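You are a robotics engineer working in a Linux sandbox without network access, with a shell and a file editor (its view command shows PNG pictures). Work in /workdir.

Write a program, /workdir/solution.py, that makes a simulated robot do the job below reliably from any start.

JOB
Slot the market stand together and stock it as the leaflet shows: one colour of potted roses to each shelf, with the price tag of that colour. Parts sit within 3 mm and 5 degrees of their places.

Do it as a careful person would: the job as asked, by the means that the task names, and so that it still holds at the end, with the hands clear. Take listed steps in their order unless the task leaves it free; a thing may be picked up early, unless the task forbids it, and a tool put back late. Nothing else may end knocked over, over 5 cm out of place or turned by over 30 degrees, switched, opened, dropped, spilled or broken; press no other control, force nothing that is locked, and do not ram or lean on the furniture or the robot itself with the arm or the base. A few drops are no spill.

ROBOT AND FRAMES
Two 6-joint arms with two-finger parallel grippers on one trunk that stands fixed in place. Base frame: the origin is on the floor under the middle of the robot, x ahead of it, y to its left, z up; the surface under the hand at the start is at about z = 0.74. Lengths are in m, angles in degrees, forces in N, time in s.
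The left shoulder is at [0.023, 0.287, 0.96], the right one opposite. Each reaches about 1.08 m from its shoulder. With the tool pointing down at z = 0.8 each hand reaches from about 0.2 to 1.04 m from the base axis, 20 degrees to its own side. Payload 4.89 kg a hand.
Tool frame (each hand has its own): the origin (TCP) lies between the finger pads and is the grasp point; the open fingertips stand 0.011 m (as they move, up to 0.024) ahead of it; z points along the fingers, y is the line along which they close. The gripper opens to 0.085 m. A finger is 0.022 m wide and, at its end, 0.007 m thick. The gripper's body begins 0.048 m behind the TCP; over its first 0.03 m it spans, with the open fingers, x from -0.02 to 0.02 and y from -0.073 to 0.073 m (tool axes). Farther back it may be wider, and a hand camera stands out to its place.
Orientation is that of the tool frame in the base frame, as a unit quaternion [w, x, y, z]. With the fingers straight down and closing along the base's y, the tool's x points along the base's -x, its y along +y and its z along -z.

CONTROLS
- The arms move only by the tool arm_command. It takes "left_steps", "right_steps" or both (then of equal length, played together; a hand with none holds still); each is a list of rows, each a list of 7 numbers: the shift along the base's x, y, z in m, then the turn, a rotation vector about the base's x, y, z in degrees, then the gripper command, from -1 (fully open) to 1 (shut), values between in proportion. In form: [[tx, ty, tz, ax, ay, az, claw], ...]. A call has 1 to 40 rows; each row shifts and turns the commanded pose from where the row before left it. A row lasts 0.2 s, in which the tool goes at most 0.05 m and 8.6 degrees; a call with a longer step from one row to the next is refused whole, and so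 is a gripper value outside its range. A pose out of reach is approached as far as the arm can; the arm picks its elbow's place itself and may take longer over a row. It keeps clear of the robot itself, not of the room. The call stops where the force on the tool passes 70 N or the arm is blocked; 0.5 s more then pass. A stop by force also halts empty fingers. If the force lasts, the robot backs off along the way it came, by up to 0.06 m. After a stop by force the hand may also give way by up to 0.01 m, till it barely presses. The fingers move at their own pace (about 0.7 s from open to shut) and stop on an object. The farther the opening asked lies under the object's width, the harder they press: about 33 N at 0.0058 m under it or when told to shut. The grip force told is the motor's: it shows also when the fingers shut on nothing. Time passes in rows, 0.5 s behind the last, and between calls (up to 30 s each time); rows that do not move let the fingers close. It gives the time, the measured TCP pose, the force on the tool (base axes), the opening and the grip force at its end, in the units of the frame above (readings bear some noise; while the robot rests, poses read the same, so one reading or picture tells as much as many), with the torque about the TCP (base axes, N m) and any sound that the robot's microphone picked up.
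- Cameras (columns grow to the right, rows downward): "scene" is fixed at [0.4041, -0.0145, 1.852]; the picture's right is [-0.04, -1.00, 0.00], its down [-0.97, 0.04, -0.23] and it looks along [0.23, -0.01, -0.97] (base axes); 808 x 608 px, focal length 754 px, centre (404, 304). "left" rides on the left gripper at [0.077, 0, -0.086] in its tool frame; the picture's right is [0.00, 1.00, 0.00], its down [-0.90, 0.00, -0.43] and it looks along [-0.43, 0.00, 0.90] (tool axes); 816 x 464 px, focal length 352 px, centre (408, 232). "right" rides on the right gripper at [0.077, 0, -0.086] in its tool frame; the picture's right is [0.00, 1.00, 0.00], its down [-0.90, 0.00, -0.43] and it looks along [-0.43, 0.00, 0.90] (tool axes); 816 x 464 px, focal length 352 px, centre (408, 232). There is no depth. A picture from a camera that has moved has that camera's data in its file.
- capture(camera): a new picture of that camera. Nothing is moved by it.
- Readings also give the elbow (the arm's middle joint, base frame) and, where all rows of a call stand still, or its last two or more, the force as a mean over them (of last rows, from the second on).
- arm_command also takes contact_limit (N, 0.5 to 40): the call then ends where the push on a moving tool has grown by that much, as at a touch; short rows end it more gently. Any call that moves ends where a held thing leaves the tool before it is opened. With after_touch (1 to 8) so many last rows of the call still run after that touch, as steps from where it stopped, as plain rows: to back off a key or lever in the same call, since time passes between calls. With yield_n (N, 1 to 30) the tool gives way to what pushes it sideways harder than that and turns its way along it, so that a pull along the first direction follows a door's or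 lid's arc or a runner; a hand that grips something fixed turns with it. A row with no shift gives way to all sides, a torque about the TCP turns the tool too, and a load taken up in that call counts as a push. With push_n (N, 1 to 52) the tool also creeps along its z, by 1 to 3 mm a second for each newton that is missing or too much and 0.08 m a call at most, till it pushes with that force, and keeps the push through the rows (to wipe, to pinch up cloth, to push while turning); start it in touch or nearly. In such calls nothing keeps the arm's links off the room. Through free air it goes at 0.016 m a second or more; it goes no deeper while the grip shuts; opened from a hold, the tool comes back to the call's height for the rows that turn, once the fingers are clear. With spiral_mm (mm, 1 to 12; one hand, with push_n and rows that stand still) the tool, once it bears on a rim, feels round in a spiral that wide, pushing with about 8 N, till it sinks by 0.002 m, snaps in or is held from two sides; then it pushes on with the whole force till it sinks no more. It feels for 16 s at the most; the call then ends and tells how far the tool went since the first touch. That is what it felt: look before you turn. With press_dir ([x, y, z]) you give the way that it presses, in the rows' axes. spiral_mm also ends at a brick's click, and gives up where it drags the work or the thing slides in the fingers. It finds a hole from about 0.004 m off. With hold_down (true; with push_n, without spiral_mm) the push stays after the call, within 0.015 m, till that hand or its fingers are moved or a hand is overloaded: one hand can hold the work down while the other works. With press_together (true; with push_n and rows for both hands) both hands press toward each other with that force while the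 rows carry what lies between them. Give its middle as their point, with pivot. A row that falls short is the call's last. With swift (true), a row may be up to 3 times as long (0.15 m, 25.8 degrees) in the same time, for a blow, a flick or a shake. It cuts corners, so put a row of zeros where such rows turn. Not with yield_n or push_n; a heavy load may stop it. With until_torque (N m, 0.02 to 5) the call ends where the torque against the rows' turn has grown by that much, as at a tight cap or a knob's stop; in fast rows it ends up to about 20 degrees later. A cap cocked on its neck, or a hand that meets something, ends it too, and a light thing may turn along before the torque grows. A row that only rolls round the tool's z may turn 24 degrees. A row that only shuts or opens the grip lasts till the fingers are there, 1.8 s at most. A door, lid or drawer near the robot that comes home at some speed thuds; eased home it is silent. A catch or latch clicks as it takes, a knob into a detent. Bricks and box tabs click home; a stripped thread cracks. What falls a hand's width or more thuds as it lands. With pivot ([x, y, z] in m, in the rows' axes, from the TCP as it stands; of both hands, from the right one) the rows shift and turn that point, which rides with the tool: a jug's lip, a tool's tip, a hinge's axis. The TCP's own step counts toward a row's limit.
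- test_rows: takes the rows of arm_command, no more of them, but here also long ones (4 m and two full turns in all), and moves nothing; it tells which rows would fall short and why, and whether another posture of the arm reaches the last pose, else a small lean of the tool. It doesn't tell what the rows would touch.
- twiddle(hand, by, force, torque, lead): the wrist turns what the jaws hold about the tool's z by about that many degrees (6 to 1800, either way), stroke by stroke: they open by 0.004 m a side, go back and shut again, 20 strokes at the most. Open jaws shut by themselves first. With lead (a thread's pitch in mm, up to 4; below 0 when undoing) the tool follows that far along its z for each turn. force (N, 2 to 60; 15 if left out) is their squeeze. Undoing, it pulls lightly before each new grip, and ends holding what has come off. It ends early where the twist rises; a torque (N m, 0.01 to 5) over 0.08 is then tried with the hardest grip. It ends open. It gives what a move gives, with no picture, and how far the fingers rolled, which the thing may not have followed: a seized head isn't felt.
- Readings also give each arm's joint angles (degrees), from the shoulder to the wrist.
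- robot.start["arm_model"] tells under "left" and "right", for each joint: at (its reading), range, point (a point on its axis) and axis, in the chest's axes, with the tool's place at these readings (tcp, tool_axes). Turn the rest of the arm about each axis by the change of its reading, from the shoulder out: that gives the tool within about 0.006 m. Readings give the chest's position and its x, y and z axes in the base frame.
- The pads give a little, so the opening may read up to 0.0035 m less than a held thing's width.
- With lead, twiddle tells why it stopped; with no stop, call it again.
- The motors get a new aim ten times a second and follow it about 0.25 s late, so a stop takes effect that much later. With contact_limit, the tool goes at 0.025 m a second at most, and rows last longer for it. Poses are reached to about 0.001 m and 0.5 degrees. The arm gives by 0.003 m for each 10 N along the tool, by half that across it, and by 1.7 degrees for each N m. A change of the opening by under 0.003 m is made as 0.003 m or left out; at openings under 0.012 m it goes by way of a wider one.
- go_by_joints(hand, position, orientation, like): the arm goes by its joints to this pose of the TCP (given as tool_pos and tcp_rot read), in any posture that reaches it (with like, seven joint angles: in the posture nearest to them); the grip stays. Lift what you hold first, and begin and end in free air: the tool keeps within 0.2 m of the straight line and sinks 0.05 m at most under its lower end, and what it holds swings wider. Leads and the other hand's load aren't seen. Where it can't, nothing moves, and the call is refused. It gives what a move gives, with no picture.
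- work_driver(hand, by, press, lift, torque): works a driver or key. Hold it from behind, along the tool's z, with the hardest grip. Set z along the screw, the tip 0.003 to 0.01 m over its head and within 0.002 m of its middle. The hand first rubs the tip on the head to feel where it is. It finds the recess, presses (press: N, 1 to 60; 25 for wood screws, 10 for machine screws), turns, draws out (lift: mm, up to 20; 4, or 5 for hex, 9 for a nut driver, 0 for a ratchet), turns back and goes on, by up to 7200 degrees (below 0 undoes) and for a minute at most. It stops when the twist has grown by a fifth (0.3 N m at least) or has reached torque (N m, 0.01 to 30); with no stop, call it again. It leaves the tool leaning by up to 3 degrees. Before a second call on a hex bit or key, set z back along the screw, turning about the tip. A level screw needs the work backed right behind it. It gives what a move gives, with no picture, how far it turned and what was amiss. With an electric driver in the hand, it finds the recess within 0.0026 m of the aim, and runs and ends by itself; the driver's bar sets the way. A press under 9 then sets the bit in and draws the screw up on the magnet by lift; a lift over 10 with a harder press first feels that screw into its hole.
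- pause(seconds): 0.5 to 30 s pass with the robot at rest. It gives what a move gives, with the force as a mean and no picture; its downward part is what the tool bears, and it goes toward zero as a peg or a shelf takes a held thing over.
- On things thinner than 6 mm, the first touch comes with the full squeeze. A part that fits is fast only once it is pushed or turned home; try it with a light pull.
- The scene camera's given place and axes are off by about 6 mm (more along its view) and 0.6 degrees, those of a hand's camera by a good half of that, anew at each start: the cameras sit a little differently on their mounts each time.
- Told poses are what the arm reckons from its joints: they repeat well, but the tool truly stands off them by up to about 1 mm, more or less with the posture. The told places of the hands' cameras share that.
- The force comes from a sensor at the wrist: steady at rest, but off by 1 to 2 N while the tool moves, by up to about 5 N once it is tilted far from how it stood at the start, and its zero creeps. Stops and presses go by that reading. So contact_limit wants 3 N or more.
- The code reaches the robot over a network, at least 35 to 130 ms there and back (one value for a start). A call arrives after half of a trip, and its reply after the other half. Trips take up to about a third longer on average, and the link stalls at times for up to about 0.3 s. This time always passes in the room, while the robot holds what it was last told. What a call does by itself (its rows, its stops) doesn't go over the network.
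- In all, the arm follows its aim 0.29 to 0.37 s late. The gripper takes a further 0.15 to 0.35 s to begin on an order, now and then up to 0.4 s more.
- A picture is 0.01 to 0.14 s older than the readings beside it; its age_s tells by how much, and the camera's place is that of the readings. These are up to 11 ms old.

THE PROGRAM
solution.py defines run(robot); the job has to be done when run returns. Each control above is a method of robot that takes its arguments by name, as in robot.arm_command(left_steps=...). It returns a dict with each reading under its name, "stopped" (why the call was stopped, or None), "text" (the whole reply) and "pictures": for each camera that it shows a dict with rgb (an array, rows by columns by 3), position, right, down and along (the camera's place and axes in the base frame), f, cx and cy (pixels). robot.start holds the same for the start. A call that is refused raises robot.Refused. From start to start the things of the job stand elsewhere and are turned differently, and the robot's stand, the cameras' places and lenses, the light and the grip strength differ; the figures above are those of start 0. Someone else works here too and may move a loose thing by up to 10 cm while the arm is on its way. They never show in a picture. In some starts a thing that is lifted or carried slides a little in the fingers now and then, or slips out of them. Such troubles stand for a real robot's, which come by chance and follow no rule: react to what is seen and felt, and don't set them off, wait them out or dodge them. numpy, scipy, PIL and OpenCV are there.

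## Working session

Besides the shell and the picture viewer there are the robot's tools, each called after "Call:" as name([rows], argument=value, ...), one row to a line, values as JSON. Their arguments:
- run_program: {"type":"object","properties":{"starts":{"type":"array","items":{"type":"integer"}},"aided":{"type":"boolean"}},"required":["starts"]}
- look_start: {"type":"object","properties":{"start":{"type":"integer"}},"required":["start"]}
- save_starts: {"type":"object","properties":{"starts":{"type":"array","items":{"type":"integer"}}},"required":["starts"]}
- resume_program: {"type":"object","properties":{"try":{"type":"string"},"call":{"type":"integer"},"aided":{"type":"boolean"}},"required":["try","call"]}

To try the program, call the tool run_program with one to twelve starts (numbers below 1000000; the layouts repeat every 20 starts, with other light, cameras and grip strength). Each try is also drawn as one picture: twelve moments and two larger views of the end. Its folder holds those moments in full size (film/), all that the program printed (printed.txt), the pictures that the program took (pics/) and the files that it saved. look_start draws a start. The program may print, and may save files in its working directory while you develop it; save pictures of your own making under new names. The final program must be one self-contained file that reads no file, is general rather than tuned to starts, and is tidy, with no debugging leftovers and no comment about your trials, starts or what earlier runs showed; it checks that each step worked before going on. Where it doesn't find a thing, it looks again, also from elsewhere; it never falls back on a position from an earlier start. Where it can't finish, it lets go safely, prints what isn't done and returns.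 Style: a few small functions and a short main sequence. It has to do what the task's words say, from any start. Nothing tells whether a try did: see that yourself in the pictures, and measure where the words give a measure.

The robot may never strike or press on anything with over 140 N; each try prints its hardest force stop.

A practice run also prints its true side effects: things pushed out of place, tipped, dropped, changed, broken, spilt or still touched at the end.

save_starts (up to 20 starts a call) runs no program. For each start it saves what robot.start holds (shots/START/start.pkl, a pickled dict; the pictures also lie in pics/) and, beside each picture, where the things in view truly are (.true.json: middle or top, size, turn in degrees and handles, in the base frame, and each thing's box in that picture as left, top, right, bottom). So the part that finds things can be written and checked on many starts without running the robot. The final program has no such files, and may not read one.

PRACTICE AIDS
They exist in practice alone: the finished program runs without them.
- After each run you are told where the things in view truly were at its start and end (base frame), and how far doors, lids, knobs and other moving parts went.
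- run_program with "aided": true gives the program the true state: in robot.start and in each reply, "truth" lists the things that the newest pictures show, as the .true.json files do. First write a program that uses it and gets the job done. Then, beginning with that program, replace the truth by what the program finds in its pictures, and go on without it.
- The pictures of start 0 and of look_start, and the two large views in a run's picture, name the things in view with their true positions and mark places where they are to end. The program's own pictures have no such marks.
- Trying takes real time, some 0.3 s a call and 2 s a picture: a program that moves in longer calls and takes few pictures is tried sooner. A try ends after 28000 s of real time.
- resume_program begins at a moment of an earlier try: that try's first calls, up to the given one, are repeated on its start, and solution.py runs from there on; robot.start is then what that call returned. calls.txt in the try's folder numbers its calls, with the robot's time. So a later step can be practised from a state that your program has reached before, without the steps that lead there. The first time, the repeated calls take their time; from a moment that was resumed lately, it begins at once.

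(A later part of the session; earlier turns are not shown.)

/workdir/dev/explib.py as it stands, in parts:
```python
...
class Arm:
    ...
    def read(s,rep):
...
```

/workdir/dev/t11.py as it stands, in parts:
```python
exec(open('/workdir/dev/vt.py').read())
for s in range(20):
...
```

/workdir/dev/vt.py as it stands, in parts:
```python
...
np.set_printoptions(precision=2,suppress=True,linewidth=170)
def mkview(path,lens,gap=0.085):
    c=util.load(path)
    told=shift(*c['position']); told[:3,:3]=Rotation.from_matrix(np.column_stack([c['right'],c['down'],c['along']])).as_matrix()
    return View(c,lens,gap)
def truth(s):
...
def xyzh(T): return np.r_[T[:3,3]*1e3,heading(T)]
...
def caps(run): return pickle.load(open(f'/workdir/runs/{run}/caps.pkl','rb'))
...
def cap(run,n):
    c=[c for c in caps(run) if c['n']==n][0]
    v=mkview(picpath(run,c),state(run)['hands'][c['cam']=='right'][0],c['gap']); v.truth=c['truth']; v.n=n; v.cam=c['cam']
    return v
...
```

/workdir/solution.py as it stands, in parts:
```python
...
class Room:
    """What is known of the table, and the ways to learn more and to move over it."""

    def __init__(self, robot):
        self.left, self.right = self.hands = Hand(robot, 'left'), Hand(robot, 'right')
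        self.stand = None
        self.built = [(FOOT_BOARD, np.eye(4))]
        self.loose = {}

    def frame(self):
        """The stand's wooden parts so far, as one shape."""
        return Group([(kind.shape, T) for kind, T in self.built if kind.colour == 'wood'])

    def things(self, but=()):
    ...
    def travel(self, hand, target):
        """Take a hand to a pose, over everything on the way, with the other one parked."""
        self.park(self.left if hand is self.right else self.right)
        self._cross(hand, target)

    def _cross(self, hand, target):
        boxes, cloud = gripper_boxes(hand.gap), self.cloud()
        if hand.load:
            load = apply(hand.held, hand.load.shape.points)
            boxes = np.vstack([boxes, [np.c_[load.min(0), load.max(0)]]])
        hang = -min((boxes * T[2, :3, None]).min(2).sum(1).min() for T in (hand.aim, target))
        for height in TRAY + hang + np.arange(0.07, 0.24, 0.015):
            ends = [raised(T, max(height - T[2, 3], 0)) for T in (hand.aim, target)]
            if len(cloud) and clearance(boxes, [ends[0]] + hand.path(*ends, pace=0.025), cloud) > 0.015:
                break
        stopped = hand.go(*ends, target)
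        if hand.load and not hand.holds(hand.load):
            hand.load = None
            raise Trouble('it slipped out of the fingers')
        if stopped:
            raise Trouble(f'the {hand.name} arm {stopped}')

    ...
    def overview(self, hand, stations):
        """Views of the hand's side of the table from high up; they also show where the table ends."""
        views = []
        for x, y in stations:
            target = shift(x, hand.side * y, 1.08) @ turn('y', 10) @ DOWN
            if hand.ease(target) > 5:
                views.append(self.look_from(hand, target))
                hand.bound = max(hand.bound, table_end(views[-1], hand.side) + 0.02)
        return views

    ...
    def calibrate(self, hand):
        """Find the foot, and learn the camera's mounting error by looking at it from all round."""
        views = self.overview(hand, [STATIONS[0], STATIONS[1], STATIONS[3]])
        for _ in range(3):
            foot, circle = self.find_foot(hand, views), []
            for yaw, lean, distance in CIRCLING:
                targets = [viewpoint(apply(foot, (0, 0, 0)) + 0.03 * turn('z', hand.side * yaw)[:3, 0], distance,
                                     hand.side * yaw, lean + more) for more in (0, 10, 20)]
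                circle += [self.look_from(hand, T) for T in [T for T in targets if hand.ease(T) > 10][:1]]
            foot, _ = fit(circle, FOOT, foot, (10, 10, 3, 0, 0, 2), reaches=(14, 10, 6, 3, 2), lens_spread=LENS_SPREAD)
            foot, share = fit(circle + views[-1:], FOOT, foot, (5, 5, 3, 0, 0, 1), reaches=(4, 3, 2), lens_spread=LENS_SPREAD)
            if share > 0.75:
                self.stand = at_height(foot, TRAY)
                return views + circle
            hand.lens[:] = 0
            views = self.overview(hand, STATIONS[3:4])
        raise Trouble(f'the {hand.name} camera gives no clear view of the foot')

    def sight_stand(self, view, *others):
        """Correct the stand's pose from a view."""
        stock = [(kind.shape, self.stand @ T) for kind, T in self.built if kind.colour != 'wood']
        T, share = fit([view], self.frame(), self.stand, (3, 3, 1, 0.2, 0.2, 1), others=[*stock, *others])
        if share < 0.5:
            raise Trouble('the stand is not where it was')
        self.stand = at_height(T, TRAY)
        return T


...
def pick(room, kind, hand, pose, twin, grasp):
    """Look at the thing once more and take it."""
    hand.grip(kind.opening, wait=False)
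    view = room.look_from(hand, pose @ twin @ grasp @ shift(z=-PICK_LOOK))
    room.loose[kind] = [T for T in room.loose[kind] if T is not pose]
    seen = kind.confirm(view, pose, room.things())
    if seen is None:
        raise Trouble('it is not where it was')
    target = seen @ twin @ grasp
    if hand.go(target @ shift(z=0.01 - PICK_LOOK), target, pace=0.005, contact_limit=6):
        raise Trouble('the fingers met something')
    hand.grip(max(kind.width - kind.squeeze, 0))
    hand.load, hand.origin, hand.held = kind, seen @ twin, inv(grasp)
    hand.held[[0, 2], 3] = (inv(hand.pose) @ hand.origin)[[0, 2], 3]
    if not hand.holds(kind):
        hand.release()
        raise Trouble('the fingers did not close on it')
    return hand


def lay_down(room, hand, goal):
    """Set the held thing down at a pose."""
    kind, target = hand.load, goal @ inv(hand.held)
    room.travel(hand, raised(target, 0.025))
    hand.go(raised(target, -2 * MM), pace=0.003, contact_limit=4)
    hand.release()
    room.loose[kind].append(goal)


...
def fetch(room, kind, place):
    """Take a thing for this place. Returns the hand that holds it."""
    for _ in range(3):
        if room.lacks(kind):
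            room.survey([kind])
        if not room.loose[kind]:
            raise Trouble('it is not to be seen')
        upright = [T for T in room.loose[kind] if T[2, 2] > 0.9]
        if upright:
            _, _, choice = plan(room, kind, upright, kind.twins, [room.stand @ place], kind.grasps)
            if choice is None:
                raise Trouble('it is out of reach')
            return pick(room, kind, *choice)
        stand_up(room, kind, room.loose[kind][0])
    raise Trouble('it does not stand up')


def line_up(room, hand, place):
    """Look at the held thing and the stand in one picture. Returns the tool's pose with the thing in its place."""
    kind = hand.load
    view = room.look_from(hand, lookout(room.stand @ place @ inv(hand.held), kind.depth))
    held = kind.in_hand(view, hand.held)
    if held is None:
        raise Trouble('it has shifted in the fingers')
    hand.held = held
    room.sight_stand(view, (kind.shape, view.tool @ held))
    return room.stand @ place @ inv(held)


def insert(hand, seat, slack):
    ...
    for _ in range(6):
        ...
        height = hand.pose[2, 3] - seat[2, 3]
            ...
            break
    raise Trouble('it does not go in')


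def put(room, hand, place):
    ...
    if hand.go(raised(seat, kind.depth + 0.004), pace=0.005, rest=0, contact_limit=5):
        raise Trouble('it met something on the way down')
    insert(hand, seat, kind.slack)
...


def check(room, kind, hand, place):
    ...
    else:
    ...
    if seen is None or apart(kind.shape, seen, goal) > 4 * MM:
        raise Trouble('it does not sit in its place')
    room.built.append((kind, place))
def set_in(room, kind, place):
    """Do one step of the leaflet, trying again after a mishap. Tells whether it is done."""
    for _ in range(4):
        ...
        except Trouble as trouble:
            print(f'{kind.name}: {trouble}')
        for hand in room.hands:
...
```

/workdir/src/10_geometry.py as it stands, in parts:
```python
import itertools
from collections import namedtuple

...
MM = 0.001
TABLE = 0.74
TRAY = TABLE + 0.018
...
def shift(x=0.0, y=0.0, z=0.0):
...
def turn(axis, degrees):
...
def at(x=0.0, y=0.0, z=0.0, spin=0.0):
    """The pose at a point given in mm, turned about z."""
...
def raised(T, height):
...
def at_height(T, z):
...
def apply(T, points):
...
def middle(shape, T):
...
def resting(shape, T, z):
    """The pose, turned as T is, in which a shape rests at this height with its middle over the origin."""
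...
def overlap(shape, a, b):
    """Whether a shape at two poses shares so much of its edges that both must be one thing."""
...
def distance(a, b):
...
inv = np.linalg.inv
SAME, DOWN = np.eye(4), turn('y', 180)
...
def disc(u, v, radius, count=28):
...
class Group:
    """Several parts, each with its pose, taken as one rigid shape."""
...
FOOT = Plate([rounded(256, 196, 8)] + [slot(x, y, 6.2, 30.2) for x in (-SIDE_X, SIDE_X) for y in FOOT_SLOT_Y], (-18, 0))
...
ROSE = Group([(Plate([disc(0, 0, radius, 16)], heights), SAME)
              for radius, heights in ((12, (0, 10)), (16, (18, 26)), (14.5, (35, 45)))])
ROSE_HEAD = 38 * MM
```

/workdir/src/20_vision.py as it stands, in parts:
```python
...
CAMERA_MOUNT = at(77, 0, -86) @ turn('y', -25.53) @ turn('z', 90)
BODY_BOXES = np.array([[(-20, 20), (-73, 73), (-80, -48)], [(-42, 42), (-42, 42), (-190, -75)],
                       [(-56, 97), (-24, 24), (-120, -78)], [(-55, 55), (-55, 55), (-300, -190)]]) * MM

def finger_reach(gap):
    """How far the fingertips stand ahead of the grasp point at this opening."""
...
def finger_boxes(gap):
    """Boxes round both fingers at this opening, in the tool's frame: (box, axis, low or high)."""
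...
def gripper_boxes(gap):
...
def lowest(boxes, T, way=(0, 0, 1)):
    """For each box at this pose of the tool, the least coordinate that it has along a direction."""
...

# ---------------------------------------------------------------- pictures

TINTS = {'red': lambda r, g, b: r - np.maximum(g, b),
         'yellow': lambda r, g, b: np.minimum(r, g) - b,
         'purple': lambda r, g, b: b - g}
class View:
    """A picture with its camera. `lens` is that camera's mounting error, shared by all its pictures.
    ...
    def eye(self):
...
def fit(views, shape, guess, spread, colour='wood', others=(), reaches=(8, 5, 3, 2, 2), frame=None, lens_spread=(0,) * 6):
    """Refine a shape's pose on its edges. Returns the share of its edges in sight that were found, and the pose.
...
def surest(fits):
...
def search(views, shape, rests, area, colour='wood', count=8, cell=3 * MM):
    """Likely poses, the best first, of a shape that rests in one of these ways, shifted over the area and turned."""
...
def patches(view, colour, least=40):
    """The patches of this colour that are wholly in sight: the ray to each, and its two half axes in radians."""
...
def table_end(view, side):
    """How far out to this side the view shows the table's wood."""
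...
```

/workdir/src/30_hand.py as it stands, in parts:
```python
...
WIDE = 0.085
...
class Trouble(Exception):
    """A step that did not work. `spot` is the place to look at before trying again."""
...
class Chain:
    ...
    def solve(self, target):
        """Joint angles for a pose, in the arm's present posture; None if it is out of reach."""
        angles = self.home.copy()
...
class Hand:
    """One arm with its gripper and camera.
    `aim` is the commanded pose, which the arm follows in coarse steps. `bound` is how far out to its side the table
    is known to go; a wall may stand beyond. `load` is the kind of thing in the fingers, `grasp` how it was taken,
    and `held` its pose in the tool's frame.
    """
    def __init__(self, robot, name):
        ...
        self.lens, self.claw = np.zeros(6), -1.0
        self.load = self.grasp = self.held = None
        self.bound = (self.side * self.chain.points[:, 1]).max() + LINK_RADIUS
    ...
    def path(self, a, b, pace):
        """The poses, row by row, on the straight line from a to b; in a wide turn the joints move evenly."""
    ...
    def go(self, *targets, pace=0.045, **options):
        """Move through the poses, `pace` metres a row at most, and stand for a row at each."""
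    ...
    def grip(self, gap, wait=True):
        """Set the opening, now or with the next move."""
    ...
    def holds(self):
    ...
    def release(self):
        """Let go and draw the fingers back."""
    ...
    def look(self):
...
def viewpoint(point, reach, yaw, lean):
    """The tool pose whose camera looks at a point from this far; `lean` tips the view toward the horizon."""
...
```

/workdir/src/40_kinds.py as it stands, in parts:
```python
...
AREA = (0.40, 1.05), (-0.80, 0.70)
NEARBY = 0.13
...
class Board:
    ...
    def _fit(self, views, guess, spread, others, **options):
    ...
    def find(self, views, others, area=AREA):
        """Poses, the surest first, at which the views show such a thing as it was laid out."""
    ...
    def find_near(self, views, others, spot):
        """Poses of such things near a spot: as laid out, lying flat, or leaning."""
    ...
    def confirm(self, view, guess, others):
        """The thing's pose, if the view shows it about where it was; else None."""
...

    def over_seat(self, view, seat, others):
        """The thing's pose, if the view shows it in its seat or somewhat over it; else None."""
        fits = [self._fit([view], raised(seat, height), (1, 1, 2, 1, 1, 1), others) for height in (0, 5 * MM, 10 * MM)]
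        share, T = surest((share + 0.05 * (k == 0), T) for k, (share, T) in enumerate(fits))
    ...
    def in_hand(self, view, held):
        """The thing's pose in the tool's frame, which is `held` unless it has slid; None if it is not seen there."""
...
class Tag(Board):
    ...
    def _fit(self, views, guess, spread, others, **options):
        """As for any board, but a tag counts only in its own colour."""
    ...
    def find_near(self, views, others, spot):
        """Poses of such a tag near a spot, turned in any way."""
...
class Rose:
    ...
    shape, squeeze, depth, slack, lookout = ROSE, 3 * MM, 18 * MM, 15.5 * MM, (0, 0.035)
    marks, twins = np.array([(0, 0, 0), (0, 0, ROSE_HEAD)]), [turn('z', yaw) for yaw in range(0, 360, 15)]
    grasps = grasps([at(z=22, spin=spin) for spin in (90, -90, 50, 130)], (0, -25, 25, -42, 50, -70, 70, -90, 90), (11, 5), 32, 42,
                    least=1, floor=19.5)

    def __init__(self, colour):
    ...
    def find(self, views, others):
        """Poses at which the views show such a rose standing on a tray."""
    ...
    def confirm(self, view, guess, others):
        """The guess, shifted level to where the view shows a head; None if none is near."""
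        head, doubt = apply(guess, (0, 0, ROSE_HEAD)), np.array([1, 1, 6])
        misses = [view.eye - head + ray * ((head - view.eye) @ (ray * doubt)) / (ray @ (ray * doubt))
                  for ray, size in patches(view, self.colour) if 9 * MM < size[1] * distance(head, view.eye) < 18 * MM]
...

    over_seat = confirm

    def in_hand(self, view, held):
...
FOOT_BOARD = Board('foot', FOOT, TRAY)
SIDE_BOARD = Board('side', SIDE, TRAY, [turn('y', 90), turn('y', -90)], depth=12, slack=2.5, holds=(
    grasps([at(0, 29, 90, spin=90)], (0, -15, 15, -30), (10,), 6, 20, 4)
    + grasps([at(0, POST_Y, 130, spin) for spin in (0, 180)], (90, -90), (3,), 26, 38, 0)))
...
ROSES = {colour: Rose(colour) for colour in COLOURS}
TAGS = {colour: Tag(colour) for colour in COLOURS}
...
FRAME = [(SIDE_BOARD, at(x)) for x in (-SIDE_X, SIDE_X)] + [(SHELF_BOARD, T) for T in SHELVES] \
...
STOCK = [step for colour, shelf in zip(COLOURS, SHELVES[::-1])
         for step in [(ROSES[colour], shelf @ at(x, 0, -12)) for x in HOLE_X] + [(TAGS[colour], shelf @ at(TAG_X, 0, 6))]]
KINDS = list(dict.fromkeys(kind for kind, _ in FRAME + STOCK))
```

```bash
cd /workdir; python3 - <<'E'
p='src/20_vision.py'; s=open(p).read()
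s=s.replace("[(-55, 55), (-55, 55), (-300, -190)]","[(-46, 46), (-46, 46), (-290, -190)]")
open(p,'w').write(s)
p='src/40_kinds.py'; s=open(p).read()
s=s.replace('''    def over_seat(self, view, seat, others):
        """The thing's pose, if the view shows it in its seat or somewhat over it; else None."""
        fits = [self._fit([view], raised''','''    def over_seat(self, views, seat, others):
        """The thing's pose, if the views show it in its seat or somewhat over it; else None."""
        fits = [self._fit(views, raised''')
s=s.replace('''    marks, twins = np.array([(0, 0, 0), (0, 0, ROSE_HEAD)]), [turn('z', yaw) for yaw in range(0, 360, 15)]
    grasps = grasps([at(z=22, spin=spin) for spin in (90, -90, 50, 130)], (0, -25, 25, -42, 50, -70, 70, -90, 90), (11, 5), 32, 42,
                    least=1, floor=19.5)
''','''    marks, twins = np.array([(0, 0, 0), (0, 0, ROSE_HEAD)]), [turn('z', yaw) for yaw in range(0, 360, 18)]
    slanted = grasps([at(z=22, spin=90)], (0, -25, 25, -42, 50, -70, 70, -90, 90, -110, 110), (11, 5), 32, 42, 1)
    grasps = grasps([at(z=22, spin=spin) for spin in (90, -90, 54, 126)], (0, -20, 20), (11, 5), 32, 42, 1, floor=19.5)
''')
s=s.replace("head, doubt = apply","head, weights = apply").replace("(ray * doubt)","(ray * weights)")
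s=s.replace('''    over_seat = confirm
''','''    def over_seat(self, views, seat, others):
        """The rose's pose, if the views show its head about where it is due; else None."""
        seen = [T for T in (self.confirm(view, seat, others) for view in views) if T is not None]
        return np.median(seen, axis=0) if seen else None
''')
open(p,'w').write(s)
E
cat > src/50_room.py <<'E'


# ---------------------------------------------------------------- the table as a whole

STATIONS = ((0.56, 0.24), (0.72, 0.36), (0.77, 0.20)), ((0.54, 0.42), (0.74, 0.52), (0.60, 0.55), (0.66, 0.05))
CIRCLING = (0, 0, 0.32), (-45, 15, 0.27), (-100, 0, 0.27), (0, 25, 0.30), (55, 5, 0.27)
LENS_SPREAD = (3.5, 3.5, 7, 0.4, 0.4, 0.4)
HIGH, LOW = 0.21, 0.07


def clearance(boxes, poses, cloud):
    """The least distance, negative inside, from a cloud's points to boxes that ride with the tool through these poses."""
    least = 0.1
    for T in poses:
        local = apply(inv(T), cloud.data[distance(cloud.data, T[:3, 3]) < 0.3])[:, None]
        least = np.maximum(boxes[..., 0] - local, local - boxes[..., 1]).max(2).min(initial=least)
    return least


class Room:
    """What is known of the table, and the ways to learn more and to move over it.

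    `stand` is the foot's pose and `built` lists the leaflet's steps that are done. `loose` has the poses of all other
    things, `vacant` those that roses were taken from, and `snags` the tool's poses at which a grasp has failed.
    """

    def __init__(self, robot):
        self.robot = robot
        self.left, self.right = self.hands = Hand(robot, 'left'), Hand(robot, 'right')
        self.stand, self.built, self.loose = None, [], {kind: [] for kind in KINDS}
        self.vacant, self.snags, self.headroom = [], [], HIGH

    def known(self):
        """Every known thing's kind and pose."""
        seated = [] if self.stand is None else [(kind, self.stand @ T) for kind, T in [(FOOT_BOARD, SAME)] + self.built]
        return seated + [(kind, T) for kind, poses in self.loose.items() for T in poses]

    def things(self, but=None):
        return [(kind.shape, T) for kind, T in self.known() if T is not but]

    def cloud(self, but=None):
        return cKDTree(np.vstack([np.zeros((0, 3))] + [apply(T, shape.points) for shape, T in self.things(but)]))

    def undone(self):
        return [step for step in FRAME + STOCK if not any(step[1] is place for _, place in self.built)]

    def lacks(self, kind):
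        """Whether fewer loose things of this kind are known than the leaflet still needs."""
        return len(self.loose[kind]) < sum(other is kind for other, _ in self.undone())

    def note(self, kind, poses):
        """Take in newly seen things of a kind, as long as some are missing."""
        for T in poses:
            if not any(other is kind and overlap(kind.shape, T, pose) for other, pose in self.known()):
                self.loose[kind].append(T)
            if not self.lacks(kind):
                return

    def forget(self, kind, spot, radius):
        self.loose[kind] = [T for T in self.loose[kind] if distance(middle(kind.shape, T), spot) > radius]

    # ---- moving

    def park(self, hand):
        spot = shift(0.42, hand.side * 0.35, 1.1) @ DOWN
        if distance(hand.aim[:3, 3], spot[:3, 3]) > 0.02:
            self._cross(hand, spot)

    def travel(self, hand, target):
        """Take a hand to a pose, over everything on the way, with the other one parked."""
        self.park(self.left if hand is self.right else self.right)
        self._cross(hand, target)

    def _cross(self, hand, target):
        boxes, cloud = gripper_boxes(max(hand.gap, WIDE * (1 - hand.claw) / 2)), self.cloud()
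        if hand.load:
            load = apply(hand.held, hand.load.shape.points)
            boxes = np.vstack([boxes, [np.c_[load.min(0), load.max(0) + (0, 0, 0.015)]]])
        hang = max(T[2, 3] - lowest(boxes, T).min() for T in (hand.aim, target))
        for height in TRAY + hang + np.arange(self.headroom, 0.24, 0.015):
            ends = [raised(T, max(height - T[2, 3], 0)) for T in (hand.aim, target)]
            if clearance(boxes, [ends[0]] + hand.path(*ends, 0.025), cloud) > 0.012:
                break
        if stopped := hand.go(*ends, target):
            self.headroom = HIGH
            raise Trouble(f'the {hand.name} arm {stopped}')

    # ---- looking

    def look_from(self, hand, target):
        self.travel(hand, target)
        return hand.look()

    def tour(self, hand, targets):
        """Views from these poses; an empty gripper is opened out of the camera's way."""
        views = []
        for target in targets:
            self.travel(hand, target)
            if not hand.load:
                hand.grip(WIDE)
            views.append(hand.look())
        return views

    def overview(self, hand, stations):
        """Views of the hand's side of the table from high up; they also show where the table ends."""
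        views = []
        for x, y in stations:
            target = shift(x, hand.side * y, 1.08) @ turn('y', 10) @ DOWN
            for view in self.tour(hand, [target] * int(hand.ease(target) > 5)):
                hand.bound = max(hand.bound, table_end(view, hand.side) + 0.02)
                views.append(view)
        return views

    def viewpoints(self, hand, spot):
        """Poses from which this hand can look at a spot from all round."""
        cloud, boxes, chosen = self.cloud(), gripper_boxes(WIDE), []
        for yaw, lean, reach in CIRCLING:
            targets = (viewpoint(spot, reach + farther, hand.side * yaw, lean + more)
                       for more in (0, 10, 20) for farther in (0, 0.04, 0.08, 0.12))
            chosen += itertools.islice((T for T in targets if lowest(boxes, T).min() > TRAY + 0.06
                                        and clearance(boxes, [T], cloud) > 0.02 and hand.ease(T, cloud) > 8), 1)
        return chosen

    def circle(self, spot):
        """Close views of a spot, taken by the hand that gets more of them."""
        spot = np.r_[spot[:2], TRAY]
        hands = self.hands if spot[1] > self.stand[1, 3] + 0.12 else self.hands[::-1]
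        hand, targets = max(((hand, self.viewpoints(hand, spot)) for hand in hands), key=lambda pair: min(len(pair[1]), 4))
        if len(targets) < 2:
            raise Trouble('no camera gets near the place')
        return self.tour(hand, targets)

    # ---- finding things

    def calibrate(self, hand):
        """Find the foot, and learn the camera's mounting error by looking at it from all round."""
        views = []
        for stations in STATIONS * 2:
            views += self.overview(hand, stations)
            for foot in FOOT_BOARD.find(sorted(views, key=lambda view: abs(view.eye[1]))[:1], ())[:1]:
                views += self.tour(hand, self.viewpoints(hand, foot[:3, 3]))
                for chosen, reaches in ((views[-5:], (14, 10, 6, 3, 2)), (views, (4, 3, 2))):
                    share, foot = fit(chosen, FOOT, foot, (10, 10, 3, 0, 0, 2), reaches=reaches, lens_spread=LENS_SPREAD)
                if share > 0.7:
                    toward = self.right.chain.points[0] - foot[:3, 3]
                    self.stand = at_height(foot, TRAY) @ turn('z', 180 * (foot[:3, 1] @ toward > 0))
                    return views
                hand.lens[:], views = 0, []
        raise Trouble(f'the {hand.name} camera gives no clear view of the foot')

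    def explore(self):
        """Find the foot and all parts. The foot looks the same both ways round: its front is taken toward the right arm."""
        self.take_stock(self.calibrate(self.left) + self.calibrate(self.right))
        self.seek(KINDS)
        self.headroom = LOW

    def take_stock(self, views):
        for kind in filter(self.lacks, KINDS):
            self.note(kind, kind.find(views, self.things()))

    def rescan(self, views, spot, kinds):
        """From close views of a spot, note afresh the roses there and any missing thing of these kinds."""
        for rose in ROSES.values():
            self.forget(rose, np.r_[spot[:2], TRAY + 0.02], NEARBY - 0.03)
        for kind in filter(self.lacks, dict.fromkeys([*ROSES.values(), *kinds])):
            self.note(kind, kind.find_near(views, self.things(), spot))

    def stray(self, view, colour, visited):
        """A spot at which the view shows this colour where nothing of it is known; None if there is none."""
        known = [middle(kind.shape, T) for kind, T in self.known() if kind.colour == colour] + visited
        for ray, size in patches(view, colour, least=20):
            spot = view.eye + ray * (TRAY + 0.02 - view.eye[2]) / ray[2]
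            if all(low < v < high for v, (low, high) in zip(spot, AREA)) and 9 * MM < size[0] * distance(spot, view.eye) < 0.04 \
                    and all(np.linalg.norm(np.cross(point - view.eye, ray)) > 0.028 for point in known):
                return spot
        return None

    def seek(self, kinds):
        """Look from more and more places, and follow up patches of colour, until nothing of these kinds is missing."""
        visited = []
        for hand, stations in [(None, ())] + list(itertools.product(self.hands[::-1], STATIONS)):
            if not any(map(self.lacks, kinds)):
                return
            if hand:
                views = self.overview(hand, stations)
                self.take_stock(views)
            else:
                for arm in self.hands:
                    self.park(arm)
                views = [View(self.robot.capture(camera='scene')['pictures']['scene'])]
            for kind, view in itertools.product(kinds, views):
                while kind.colour in TINTS and self.lacks(kind) and len(visited) < 8 \
                        and (spot := self.stray(view, kind.colour, visited)) is not None:
                    visited.append(spot)
                    with contextlib.suppress(Trouble):
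                        self.rescan(self.circle(spot), spot, TAGS.values())

    def sight_stand(self, views, *others):
        """Correct the stand's pose. With several views, look for it round about if it has been moved."""
        frame = Group([(FOOT, SAME)] + [(kind.shape, T) for kind, T in self.built if kind.colour == 'wood'])
        others = [*others] + [(kind.shape, self.stand @ T) for kind, T in self.built if kind.colour != 'wood']
        share, T = fit(views, frame, self.stand, (3, 3, 1, 0, 0, 1), others=others)
        if share < 0.6 and len(views) > 1:
            guesses = search(views, frame, [shift(z=TRAY)], np.add.outer(self.stand[:2, 3], (-NEARBY, NEARBY)))
            guesses = [guess @ turn('z', 180 * (guess[:3, 0] @ T[:3, 0] < 0)) for guess in guesses]
            share, T = surest([(share, T)] + [fit(views, frame, guess, (5, 5, 1, 0, 0, 3)) for guess in guesses])
        if share < 0.5:
            raise Trouble('the stand is not where it was', self.stand[:3, 3])
        self.stand = at_height(T, TRAY)
E
cat > src/60_steps.py <<'E'


# ---------------------------------------------------------------- choosing a hand and a grasp

PICK_LOOK = 60
HARD = 9
Plan = namedtuple('Plan', 'cost hand pose twin grasp goal', defaults=[None] * 5)


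def lookout(kind, seat):
    """The tool's pose over a seat from which the camera sees both the held thing and the stand."""
    aside, height = kind.lookout
    return shift(*aside * seat[:2, 0], kind.depth + height) @ seat


def early(grasp, held):
    """How far over its seat a thing is let go, so that the fingertips stay above their floor."""
    return max(grasp.floor - lowest(finger_boxes(grasp.opening), inv(held)).min(), 0)


def strain(hand, pose, above, gap, cloud, ground):
    """How awkward it is to come to a pose with this opening and to leave it; infinite if the arm can't."""
    ease = hand.ease(pose, cloud)
    if ease < 4 or (ease := min(ease, hand.ease(above))) < 4:
        return np.inf
    boxes = gripper_boxes(gap)
    swept = [raised(pose, h) for h in (0, 0.01, 0.025, 0.05, 0.09)] + [pose @ at(z=-20), pose @ at(z=-45)]
    room = min(clearance(boxes, swept, cloud), *(lowest(boxes, pose) - np.where(boxes[:, 2, 1] > 0, ground, TRAY)))
    return max(25 - ease, 0) / 10 + max(5 - room / MM, 0) / 2 + max(-room / MM, 0) * 2


def plan(room, kind, poses, goals, grasps):
    """The easiest way to bring one of the things at these poses to one of the goals."""
    def from_above(T):
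        return T[2, 2] < 0.05 and abs(T[2, 1]) < 0.45

    options, strains, clouds = [], {}, [room.cloud(but=pose) for pose in poses]
    for (k, pose), twin, grasp in itertools.product(enumerate(poses), kind.twins, grasps):
        start = pose @ twin @ grasp.pose
        if from_above(start) and early(grasp, inv(grasp.pose)) < kind.depth * 0.65:
            cost = grasp.cost + 4 * sum(np.abs(start - snag).max() < 0.3 and distance(start[:3, 3], snag[:3, 3]) < 0.015
                                        for snag in room.snags)
            for hand, goal in itertools.product(room.hands, goals):
                across = max(0, -hand.side * (pose[1, 3] - room.stand[1, 3])) / 0.1
                turning = np.arccos(np.clip(np.sum((pose @ twin * goal)[:3, :3]) / 2 - 0.5, -1, 1)) / np.pi
                options.append((Plan(cost + across + turning, hand, pose, twin, grasp, goal), k))
    best = Plan(np.inf)
    for option, k in sorted(options, key=lambda pair: pair[0].cost):
        cost, hand, pose, twin, grasp, goal = option
        start, end = pose @ twin @ grasp.pose, raised(goal @ grasp.pose, early(grasp, inv(grasp.pose)))
        ground = TRAY if apply(pose, kind.shape.points)[:, 2].min() > TRAY - 4 * MM else TABLE
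        for T, above, floor in ((start, start @ at(z=-PICK_LOOK), ground), (end, lookout(kind, end), TRAY)):
            key = hand, k, *(T[:3] * 500).round().flat
            if cost < min(best.cost, 3 * HARD) and key not in strains:
                strains[key] = strain(hand, T, above, grasp.opening, clouds[k], floor)
            cost += strains.get(key, np.inf)
        if cost < min(best.cost, 3 * HARD):
            best = option._replace(cost=cost)
    return best


# ---------------------------------------------------------------- picking and placing

RINGS = [(0, 0)] + disc(0, 0, 1.2 * MM, 6) + disc(0, 0, 2.3 * MM, 9)


def pick(room, kind, choice):
    """Look at the thing once more and take it. Returns the hand."""
    _, hand, pose, twin, grasp, _ = choice
    spot, hand.grasp = middle(kind.shape, pose), grasp
    hand.grip(grasp.opening, wait=False)
    view = room.look_from(hand, pose @ twin @ grasp.pose @ at(z=-PICK_LOOK))
    room.forget(kind, spot, MM)
    room.snags.append(pose @ twin @ grasp.pose)
    seen = kind.confirm(view, pose, room.things())
    if seen is None:
        raise Trouble('it is not where it was', spot)
    target, advance = seen @ twin @ grasp.pose, finger_reach(grasp.width) - finger_reach(grasp.opening)
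    if hand.go(target @ at(z=8 - PICK_LOOK), target, pace=0.005, contact_limit=5):
        if (inv(hand.pose) @ target)[2, 3] > grasp.spare + MM:
            hand.go(target @ at(z=-PICK_LOOK))
            raise Trouble('the fingers met something', spot)
        hand.go(hand.aim @ shift(z=-advance))
    hand.grip(max(grasp.width - kind.squeeze, 0))
    hand.load, hand.origin, hand.held = kind, seen @ twin, inv(grasp.pose)
    hand.held[[0, 2], 3] = (inv(hand.pose) @ hand.origin)[[0, 2], 3]
    if not hand.holds():
        hand.release()
        raise Trouble('the fingers did not close on it', spot)
    room.snags.pop()
    if on_tray(pose) and kind in ROSES.values():
        room.vacant.append(spot)
    return hand


def on_tray(pose):
    return pose[2, 2] > 0.99 and abs(pose[2, 3] - TRAY) < MM


def lay_down(room, hand, goal):
    """Set the held thing down at a pose."""
    kind, target = hand.load, goal @ inv(hand.held)
    room.travel(hand, raised(target, 0.035))
    hand.go(raised(target, -2 * MM), pace=0.003, contact_limit=4)
    hand.release()
    room.loose[kind].append(goal)


def rearrange(room, rose):
    """Move a rose that lies, or stands out of the way, to a free place on the tray: upright, or else lying handily."""
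    for pose in [T for T in room.loose[rose] if not on_tray(T)]:
        cloud = room.cloud(but=pose)
        free = sorted((spot for spot in room.vacant if cloud.query(spot)[0] > 0.03), key=lambda spot: -cloud.query(spot)[0])
        upright = [turn('z', yaw) for yaw in range(0, 360, 30)]
        lying = [turn('zyz', (90, -90, 0)) for _ in range(1)]
        lying = [turn('z', yaw) @ lying[0] for yaw in (0, -40, 40)]
        for turns in (upright, lying):
            goals = [shift(*spot[:2]) @ resting(ROSE, T, TRAY) for spot in free[:3] for T in turns]
            choice = plan(room, rose, [pose], goals, rose.slanted)
            if choice.cost < HARD + 3 * (turns is lying):
                lay_down(room, pick(room, rose, choice), choice.goal)
                return True
    return False


def fetch(room, kind, goal):
    """Take a thing for this goal; one that is in its way comes first. Returns the hand that holds it."""
    if not room.loose[kind]:
        room.seek([kind])
    for _ in range(3):
        blocking = [T for T in room.loose[kind] if distance(middle(kind.shape, T), middle(kind.shape, goal)) < 0.04]
        choice = plan(room, kind, blocking or room.loose[kind], [goal], kind.grasps)
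        if choice.cost < HARD or kind not in ROSES.values() or not rearrange(room, kind):
            break
    if choice.hand is None:
        raise Trouble('it is out of reach' if room.loose[kind] else 'it is not to be seen')
    return pick(room, kind, choice)


def line_up(room, hand, place):
    """Look at the held thing and the stand in one picture. Returns the tool's pose with the thing in its place."""
    kind = hand.load
    view = room.look_from(hand, lookout(kind, room.stand @ place @ inv(hand.held)))
    held = kind.in_hand(view, hand.held)
    if held is None:
        raise Trouble('it has shifted in the fingers')
    hand.held = held
    room.sight_stand([view], (kind.shape, view.tool @ held))
    return room.stand @ place @ inv(held)


def insert(hand, seat):
    """Lower the held thing into its seat. Where it catches, try round about with light taps for the way in."""
    kind, stop = hand.load, early(hand.grasp, hand.held)
    over = at_height(seat, hand.aim[2, 3] - 3 * MM)
    if hand.go(over, raised(seat, kind.depth + 4 * MM), pace=0.005, contact_limit=5):
        raise Trouble('it met something on the way down')
    for _ in range(4):
        hand.go(raised(seat, stop or -1.5 * MM), pace=0.0025, contact_limit=4)
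        height = hand.pose[2, 3] - seat[2, 3]
        if height < max(kind.slack, stop + 1.5 * MM):
            return
        for x, y in RINGS:
            over = shift(x, y, height + MM) @ seat
            hand.go(at_height(hand.aim, over[2, 3]), over, raised(over, -3.4 * MM))
            if hand.pose[2, 3] - seat[2, 3] < height - 1.5 * MM:
                seat = shift(x, y) @ seat
                break
        else:
            break
    raise Trouble('it does not go in')


def put(room, hand, place):
    """Bring the held thing into its place and let go; after a miss, look again."""
    for tries_left in (2, 1, 0):
        try:
            insert(hand, line_up(room, hand, place))
            return hand.release()
        except Trouble as trouble:
            if not (hand.load and tries_left):
                raise
            if trouble.spot is not None:
                room.sight_stand(room.circle(trouble.spot))


def verify(room, kind, place, views):
    """Count a step as done if the views show the thing in its place. One that sits badly there is noted as loose."""
    room.sight_stand(views, (kind.shape, room.stand @ place))
    goal = room.stand @ place
    room.forget(kind, middle(kind.shape, goal), 0.02)
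    seen = kind.over_seat(views, goal, room.things())
    if seen is not None and distance(apply(seen, kind.marks), apply(goal, kind.marks)).max() < 3 * MM:
        room.built.append((kind, place))
        return True
    if seen is not None and kind not in ROSES.values():
        room.loose[kind].append(seen)
    return False


def check(room, kind, hand, place):
    """Look at the thing just set in."""
    goal = room.stand @ place
    if kind.colour == 'wood':
        target = shift(*room.stand[:2, 3], goal[2, 3] + 0.15 + 0.08 * (kind is SIDE_BOARD)) @ turn('y', 10) @ DOWN
    else:
        target = raised(hand.aim, 0.04)
    if not verify(room, kind, place, [room.look_from(hand, target)]):
        raise Trouble('it does not sit in its place', middle(kind.shape, goal))


def recover(room, kind, place, spot):
    """After a mishap, put back what is held and look at the spot. Tells whether the thing is in its place after all."""
    for hand in room.hands:
        if hand.load:
            spot = middle(kind.shape, hand.origin)
            lay_down(room, hand, hand.origin)
            room.forget(kind, spot, MM)
    if spot is None:
        return False
    views = room.circle(spot)
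    done = distance(spot[:2], room.stand[:2, 3]) < 0.17 and verify(room, kind, place, views)
    room.rescan(views, spot, [kind])
    room.seek([kind])
    return done


def set_in(room, kind, place):
    """Do one step of the leaflet, trying again after a mishap. Tells whether it is done."""
    spot = None
    for _ in range(6):
        try:
            if not recover(room, kind, place, spot):
                hand = fetch(room, kind, room.stand @ place)
                put(room, hand, place)
                check(room, kind, hand, place)
            return True
        except Trouble as trouble:
            print(f'{kind.name}: {trouble}')
            spot = trouble.spot
    return recover(room, kind, place, spot)


def review(room):
    """Look at the stand from all round, and take off the list whatever is no longer in its place."""
    views = room.circle(room.stand[:3, 3])
    for kind, place in room.built[len(FRAME):]:
        room.built = [step for step in room.built if step[1] is not place]
        verify(room, kind, place, views)


def withdraw(room):
    """Set down anything still held, take the hands clear and tell what is not done."""
    for hand in room.hands:
        with contextlib.suppress(Trouble, room.robot.Refused):
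            if hand.load:
                hand.go(at_height(hand.aim, TRAY), pace=0.005, contact_limit=4)
                hand.release()
            room.park(hand)
    for kind, _ in room.undone():
        print('not done:', kind.name)


def run(robot):
    room = Room(robot)
    try:
        room.explore()
        if all(set_in(room, kind, place) for kind, place in FRAME):
            for _ in range(2):
                if [set_in(room, kind, place) for kind, place in room.undone()]:
                    review(room)
    except (Trouble, robot.Refused) as trouble:
        print('stopped:', trouble)
    withdraw(room)
E
python3 - <<'E'
p='/workdir/src/60_steps.py'; s=open(p).read()
s=s.replace('''        lying = [turn('zyz', (90, -90, 0)) for _ in range(1)]
        lying = [turn('z', yaw) @ lying[0] for yaw in (0, -40, 40)]
''','''        lying = [turn('zyz', (90, -90, yaw)) for yaw in (0, -40, 40)]
''')
open(p,'w').write(s)
p='/workdir/src/10_geometry.py'; s=open(p).read()
s=s.replace("import itertools\n","import contextlib\nimport itertools\n",1); open(p,'w').write(s)
p='/workdir/src/30_hand.py'; s=open(p).read()
s=s.replace('''`load` is the kind of thing in the fingers, `grasp` how it was taken,
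    and `held` its pose in the tool's frame.''','''`load` is the kind of thing in the fingers, `origin` and `grasp` where
    and how it was taken, and `held` its pose in the tool's frame.''').replace("self.load = self.grasp = self.held = None","self.load = self.origin = self.grasp = self.held = None"); open(p,'w').write(s)
E
python3 - <<'E'
p='/workdir/dev/vt.py'; s=open(p).read()
s=s.replace('''def mkview(path,lens,gap=0.085):
    c=util.load(path)
    told=shift(*c['position']); told[:3,:3]=Rotation.from_matrix(np.column_stack([c['right'],c['down'],c['along']])).as_matrix()
    return View(c,lens,gap)''','''def mkview(path,lens,gap=0.085,tcp=None):
    c=util.load(path)
    if 'scene' in path: return View(c)
    told=shift(*c['position']); told[:3,:3]=Rotation.from_matrix(np.column_stack([c['right'],c['down'],c['along']])).as_matrix()
    return View(c,lens,(told@inv(CAMERA_MOUNT))[:3,3] if tcp is None else tcp,gap)''')
s=s.replace("['hands'][c['cam']=='right'][0],c['gap'])","['hands'][c['cam']=='right'][0],c['gap'],c.get('tcp'))")
s+='''
class FakeRobot:
    class Refused(Exception): pass
    def __init__(s,n): s.start=pickle.load(open(f'/workdir/shots/{n%20}/start.pkl','rb'))
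'''
open(p,'w').write(s)
E
cat > dev/t12.py <<'E'
"""offline: calibration + take_stock on the recorded views"""
exec(open('/workdir/dev/vt.py').read())
for R in sys.argv[1:]:
    s=int(R.split('start')[1]); room=Room(FakeRobot(s)); allv=[]
    for h in room.hands:
        cs=[c for c in caps(R) if c['cam']==h.name][:8]
        vs=[cap(R,c['n']) for c in cs]
        old=vs[0].lens.copy()
        for v in vs: v.lens=h.lens
        foot=FOOT_BOARD.find(sorted(vs[:3], key=lambda view: abs(view.eye[1]))[:1], ())[0]
        for chosen, reaches in ((vs[-5:], (14, 10, 6, 3, 2)), (vs, (4, 3, 2))):
            share, foot = fit(chosen, FOOT, foot, (10, 10, 3, 0, 0, 2), reaches=reaches, lens_spread=LENS_SPREAD)
        print(R,h.name,'%.2f'%share,xyzh(foot),h.lens*[1e3,1e3,1e3,1,1,1],old*[1e3,1e3,1e3,1,1,1]); allv+=vs
    room.stand=at_height(foot,TRAY)
    t=time.time(); room.take_stock(allv)
    print('%.0fs'%(time.time()-t),{k.name:[xyzh(T).round().astype(int)[[0,1,3]].tolist() for T in room.loose[k]] for k in KINDS},'LACKS',[k.name for k in KINDS if room.lacks(k)])
E
python3 dev/t12.py 014_start{0,2,15} > /tmp/a.txt 2>&1 & python3 dev/t12.py 014_start{3,8,13} > /tmp/b.txt 2>&1; wait; cat /tmp/a.txt /tmp/b.txt
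```

```text
014_start0 left 0.88 [691.   -16.02 757.03 103.08] [-0.35  1.71  3.53 -0.22  0.19  0.2 ] [-0.57  2.06  3.54 -0.15  0.23  0.18]
014_start0 right 0.88 [691.75 -15.66 758.76 -76.84] [ 0.82  1.57 -2.31 -0.18 -0.41 -0.04] [ 0.75  1.34 -2.29 -0.22 -0.39 -0.06]
13s {'side': [[681, -440, -90], [681, -395, -90]], 'shelf': [[669, 261, 4], [658, 407, 4], [663, 334, 5]], 'sign': [[674, 194, 4]], 'purple rose': [[637, -220, 0], [637, -344, 0], [540, -273, 0]], 'purple tag': [[786, -226, -90]], 'red rose': [[705, -282, 0], [569, -344, 0], [824, -432, 0]], 'red tag': [[786, -350, -89]], 'yellow rose': [[569, -219, 0], [637, -282, 0], [695, -358, 0]], 'yellow tag': [[611, -396, 173]]} LACKS []
014_start2 left 0.88 [693.98  81.28 757.75 -10.67] [ 0.1   2.03 -2.34 -0.27 -0.37  0.01] [-0.06  2.14 -2.28 -0.24 -0.34  0.04]
014_start2 right 0.91 [693.1   81.84 758.06 169.37] [-1.11 -0.84 -0.27 -0.02 -0.21  0.06] [-1.21 -0.93 -0.27 -0.04 -0.19  0.06]
13s {'side': [[713, -335, -86], [710, -291, -86]], 'shelf': [[682, 332, 2], [677, 477, 2], [680, 405, 2]], 'sign': [[684, 264, 2]], 'purple rose': [[654, -120, 0], [591, -185, 0], [678, -256, 0]], 'purple tag': [[803, -114, -86]], 'red rose': [[710, -125, 0], [582, -129, 0], [562, -257, 0]], 'red tag': [[812, -238, -86]], 'yellow rose': [[659, -181, 0]], 'yellow tag': [[807, -176, 94]]} LACKS ['yellow rose']
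014_start15 left 0.92 [690.04 -30.71 756.92 -91.97] [-2.64 -0.11 -3.4   0.47 -0.01 -0.55] [-2.62 -0.17 -3.36  0.46 -0.02 -0.54]
014_start15 right 0.91 [691.66 -29.12 758.72 -91.88] [ 2.31 -4.07 -4.4  -0.24  0.03 -0.06] [ 2.59 -3.92 -4.35 -0.21 -0.05  0.05]
12s {'side': [[718, -438, -85], [714, -393, -85]], 'shelf': [[659, 379, 8], [679, 235, 8], [668, 307, 8]], 'sign': [[687, 167, 8]], 'purple rose': [[656, -222, 0], [558, -293, 0], [667, -345, 0]], 'purple tag': [[806, -215, -85]], 'red rose': [[731, -284, 0], [739, -334, 0], [572, -402, 0]], 'red tag': [[816, -339, -86]], 'yellow rose': [[653, -302, 0], [559, -219, 0]], 'yellow tag': [[810, -277, -86]]} LACKS ['yellow rose']
014_start3 left 0.93 [758.34 -67.83 756.18  97.9 ] [-1.7  -1.01  4.59 -0.12  0.27 -0.03] [-1.82 -0.38  4.41 -0.01  0.29 -0.03]
014_start3 right 0.91 [759.21 -68.37 758.72  98.01] [ 3.68  0.09  0.6  -0.11  0.19 -0.22] [ 3.87  0.53  0.56 -0.03  0.14 -0.13]
13s {'side': [[731, -446, -83], [736, -491, -83]], 'shelf': [[724, 254, 2], [727, 182, 2], [721, 327, 2]], 'sign': [[730, 114, -178]], 'purple rose': [[752, -265, 0], [577, -348, 0], [682, -401, 0]], 'purple tag': [[816, -265, 97]], 'red rose': [[742, -331, 0], [580, -421, 0], [588, -483, 0]], 'red tag': [[830, -388, -83]], 'yellow rose': [[699, -283, 0], [674, -339, 0], [599, -285, 0]], 'yellow tag': [[822, -327, 96]]} LACKS []
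014_start8 left 0.89 [706.93  61.18 757.28 179.93] [ 2.3   1.4  -2.88 -0.24  0.11  0.3 ] [ 2.27  1.6  -2.92 -0.21  0.11  0.31]
014_start8 right 0.90 [706.45  60.44 757.41 179.92] [-0.71  1.53 -3.3   0.05  0.11  0.12] [-0.74  1.56 -3.34  0.05  0.13  0.08]
12s {'side': [[674, -336, -90], [674, -382, -90]], 'shelf': [[676, 375, 1], [675, 447, 1], [677, 302, 1]], 'sign': [[678, 234, 1]], 'purple rose': [[612, -164, 0], [630, -286, 0], [536, -232, 0]], 'purple tag': [[780, -166, -90]], 'red rose': [[699, -161, 0], [699, -223, 0], [578, -303, 0]], 'red tag': [[779, -291, -89]], 'yellow rose': [[543, -148, 0], [630, -224, 0], [799, -364, 0]], 'yellow tag': [[779, -228, -90]]} LACKS []
014_start13 left 0.89 [ 716.04 -125.89  757.19   90.05] [-1.85 -2.64  0.3  -0.57  0.44  0.22] [-1.97 -1.98  0.21 -0.46  0.47  0.17]
014_start13 right 0.90 [ 715.01 -125.36  758.37  -89.98] [-4.06  1.24  9.84 -0.02  0.39  0.21] [-3.86  1.29  9.78 -0.02  0.33  0.31]
12s {'side': [[688, -491, -82], [695, -536, -82]], 'shelf': [[678, 129, 6], [670, 201, 6], [663, 274, 6]], 'sign': [[685, 62, -174]], 'purple rose': [[607, -348, 0], [637, -447, 0]], 'purple tag': [[767, -308, 99]], 'red rose': [[696, -385, 0], [836, -495, 0]], 'red tag': [[786, -430, -82]], 'yellow rose': [[552, -335, 0], [698, -454, 0]], 'yellow tag': [[777, -369, -82]]} LACKS ['purple rose', 'red rose', 'yellow rose']
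```

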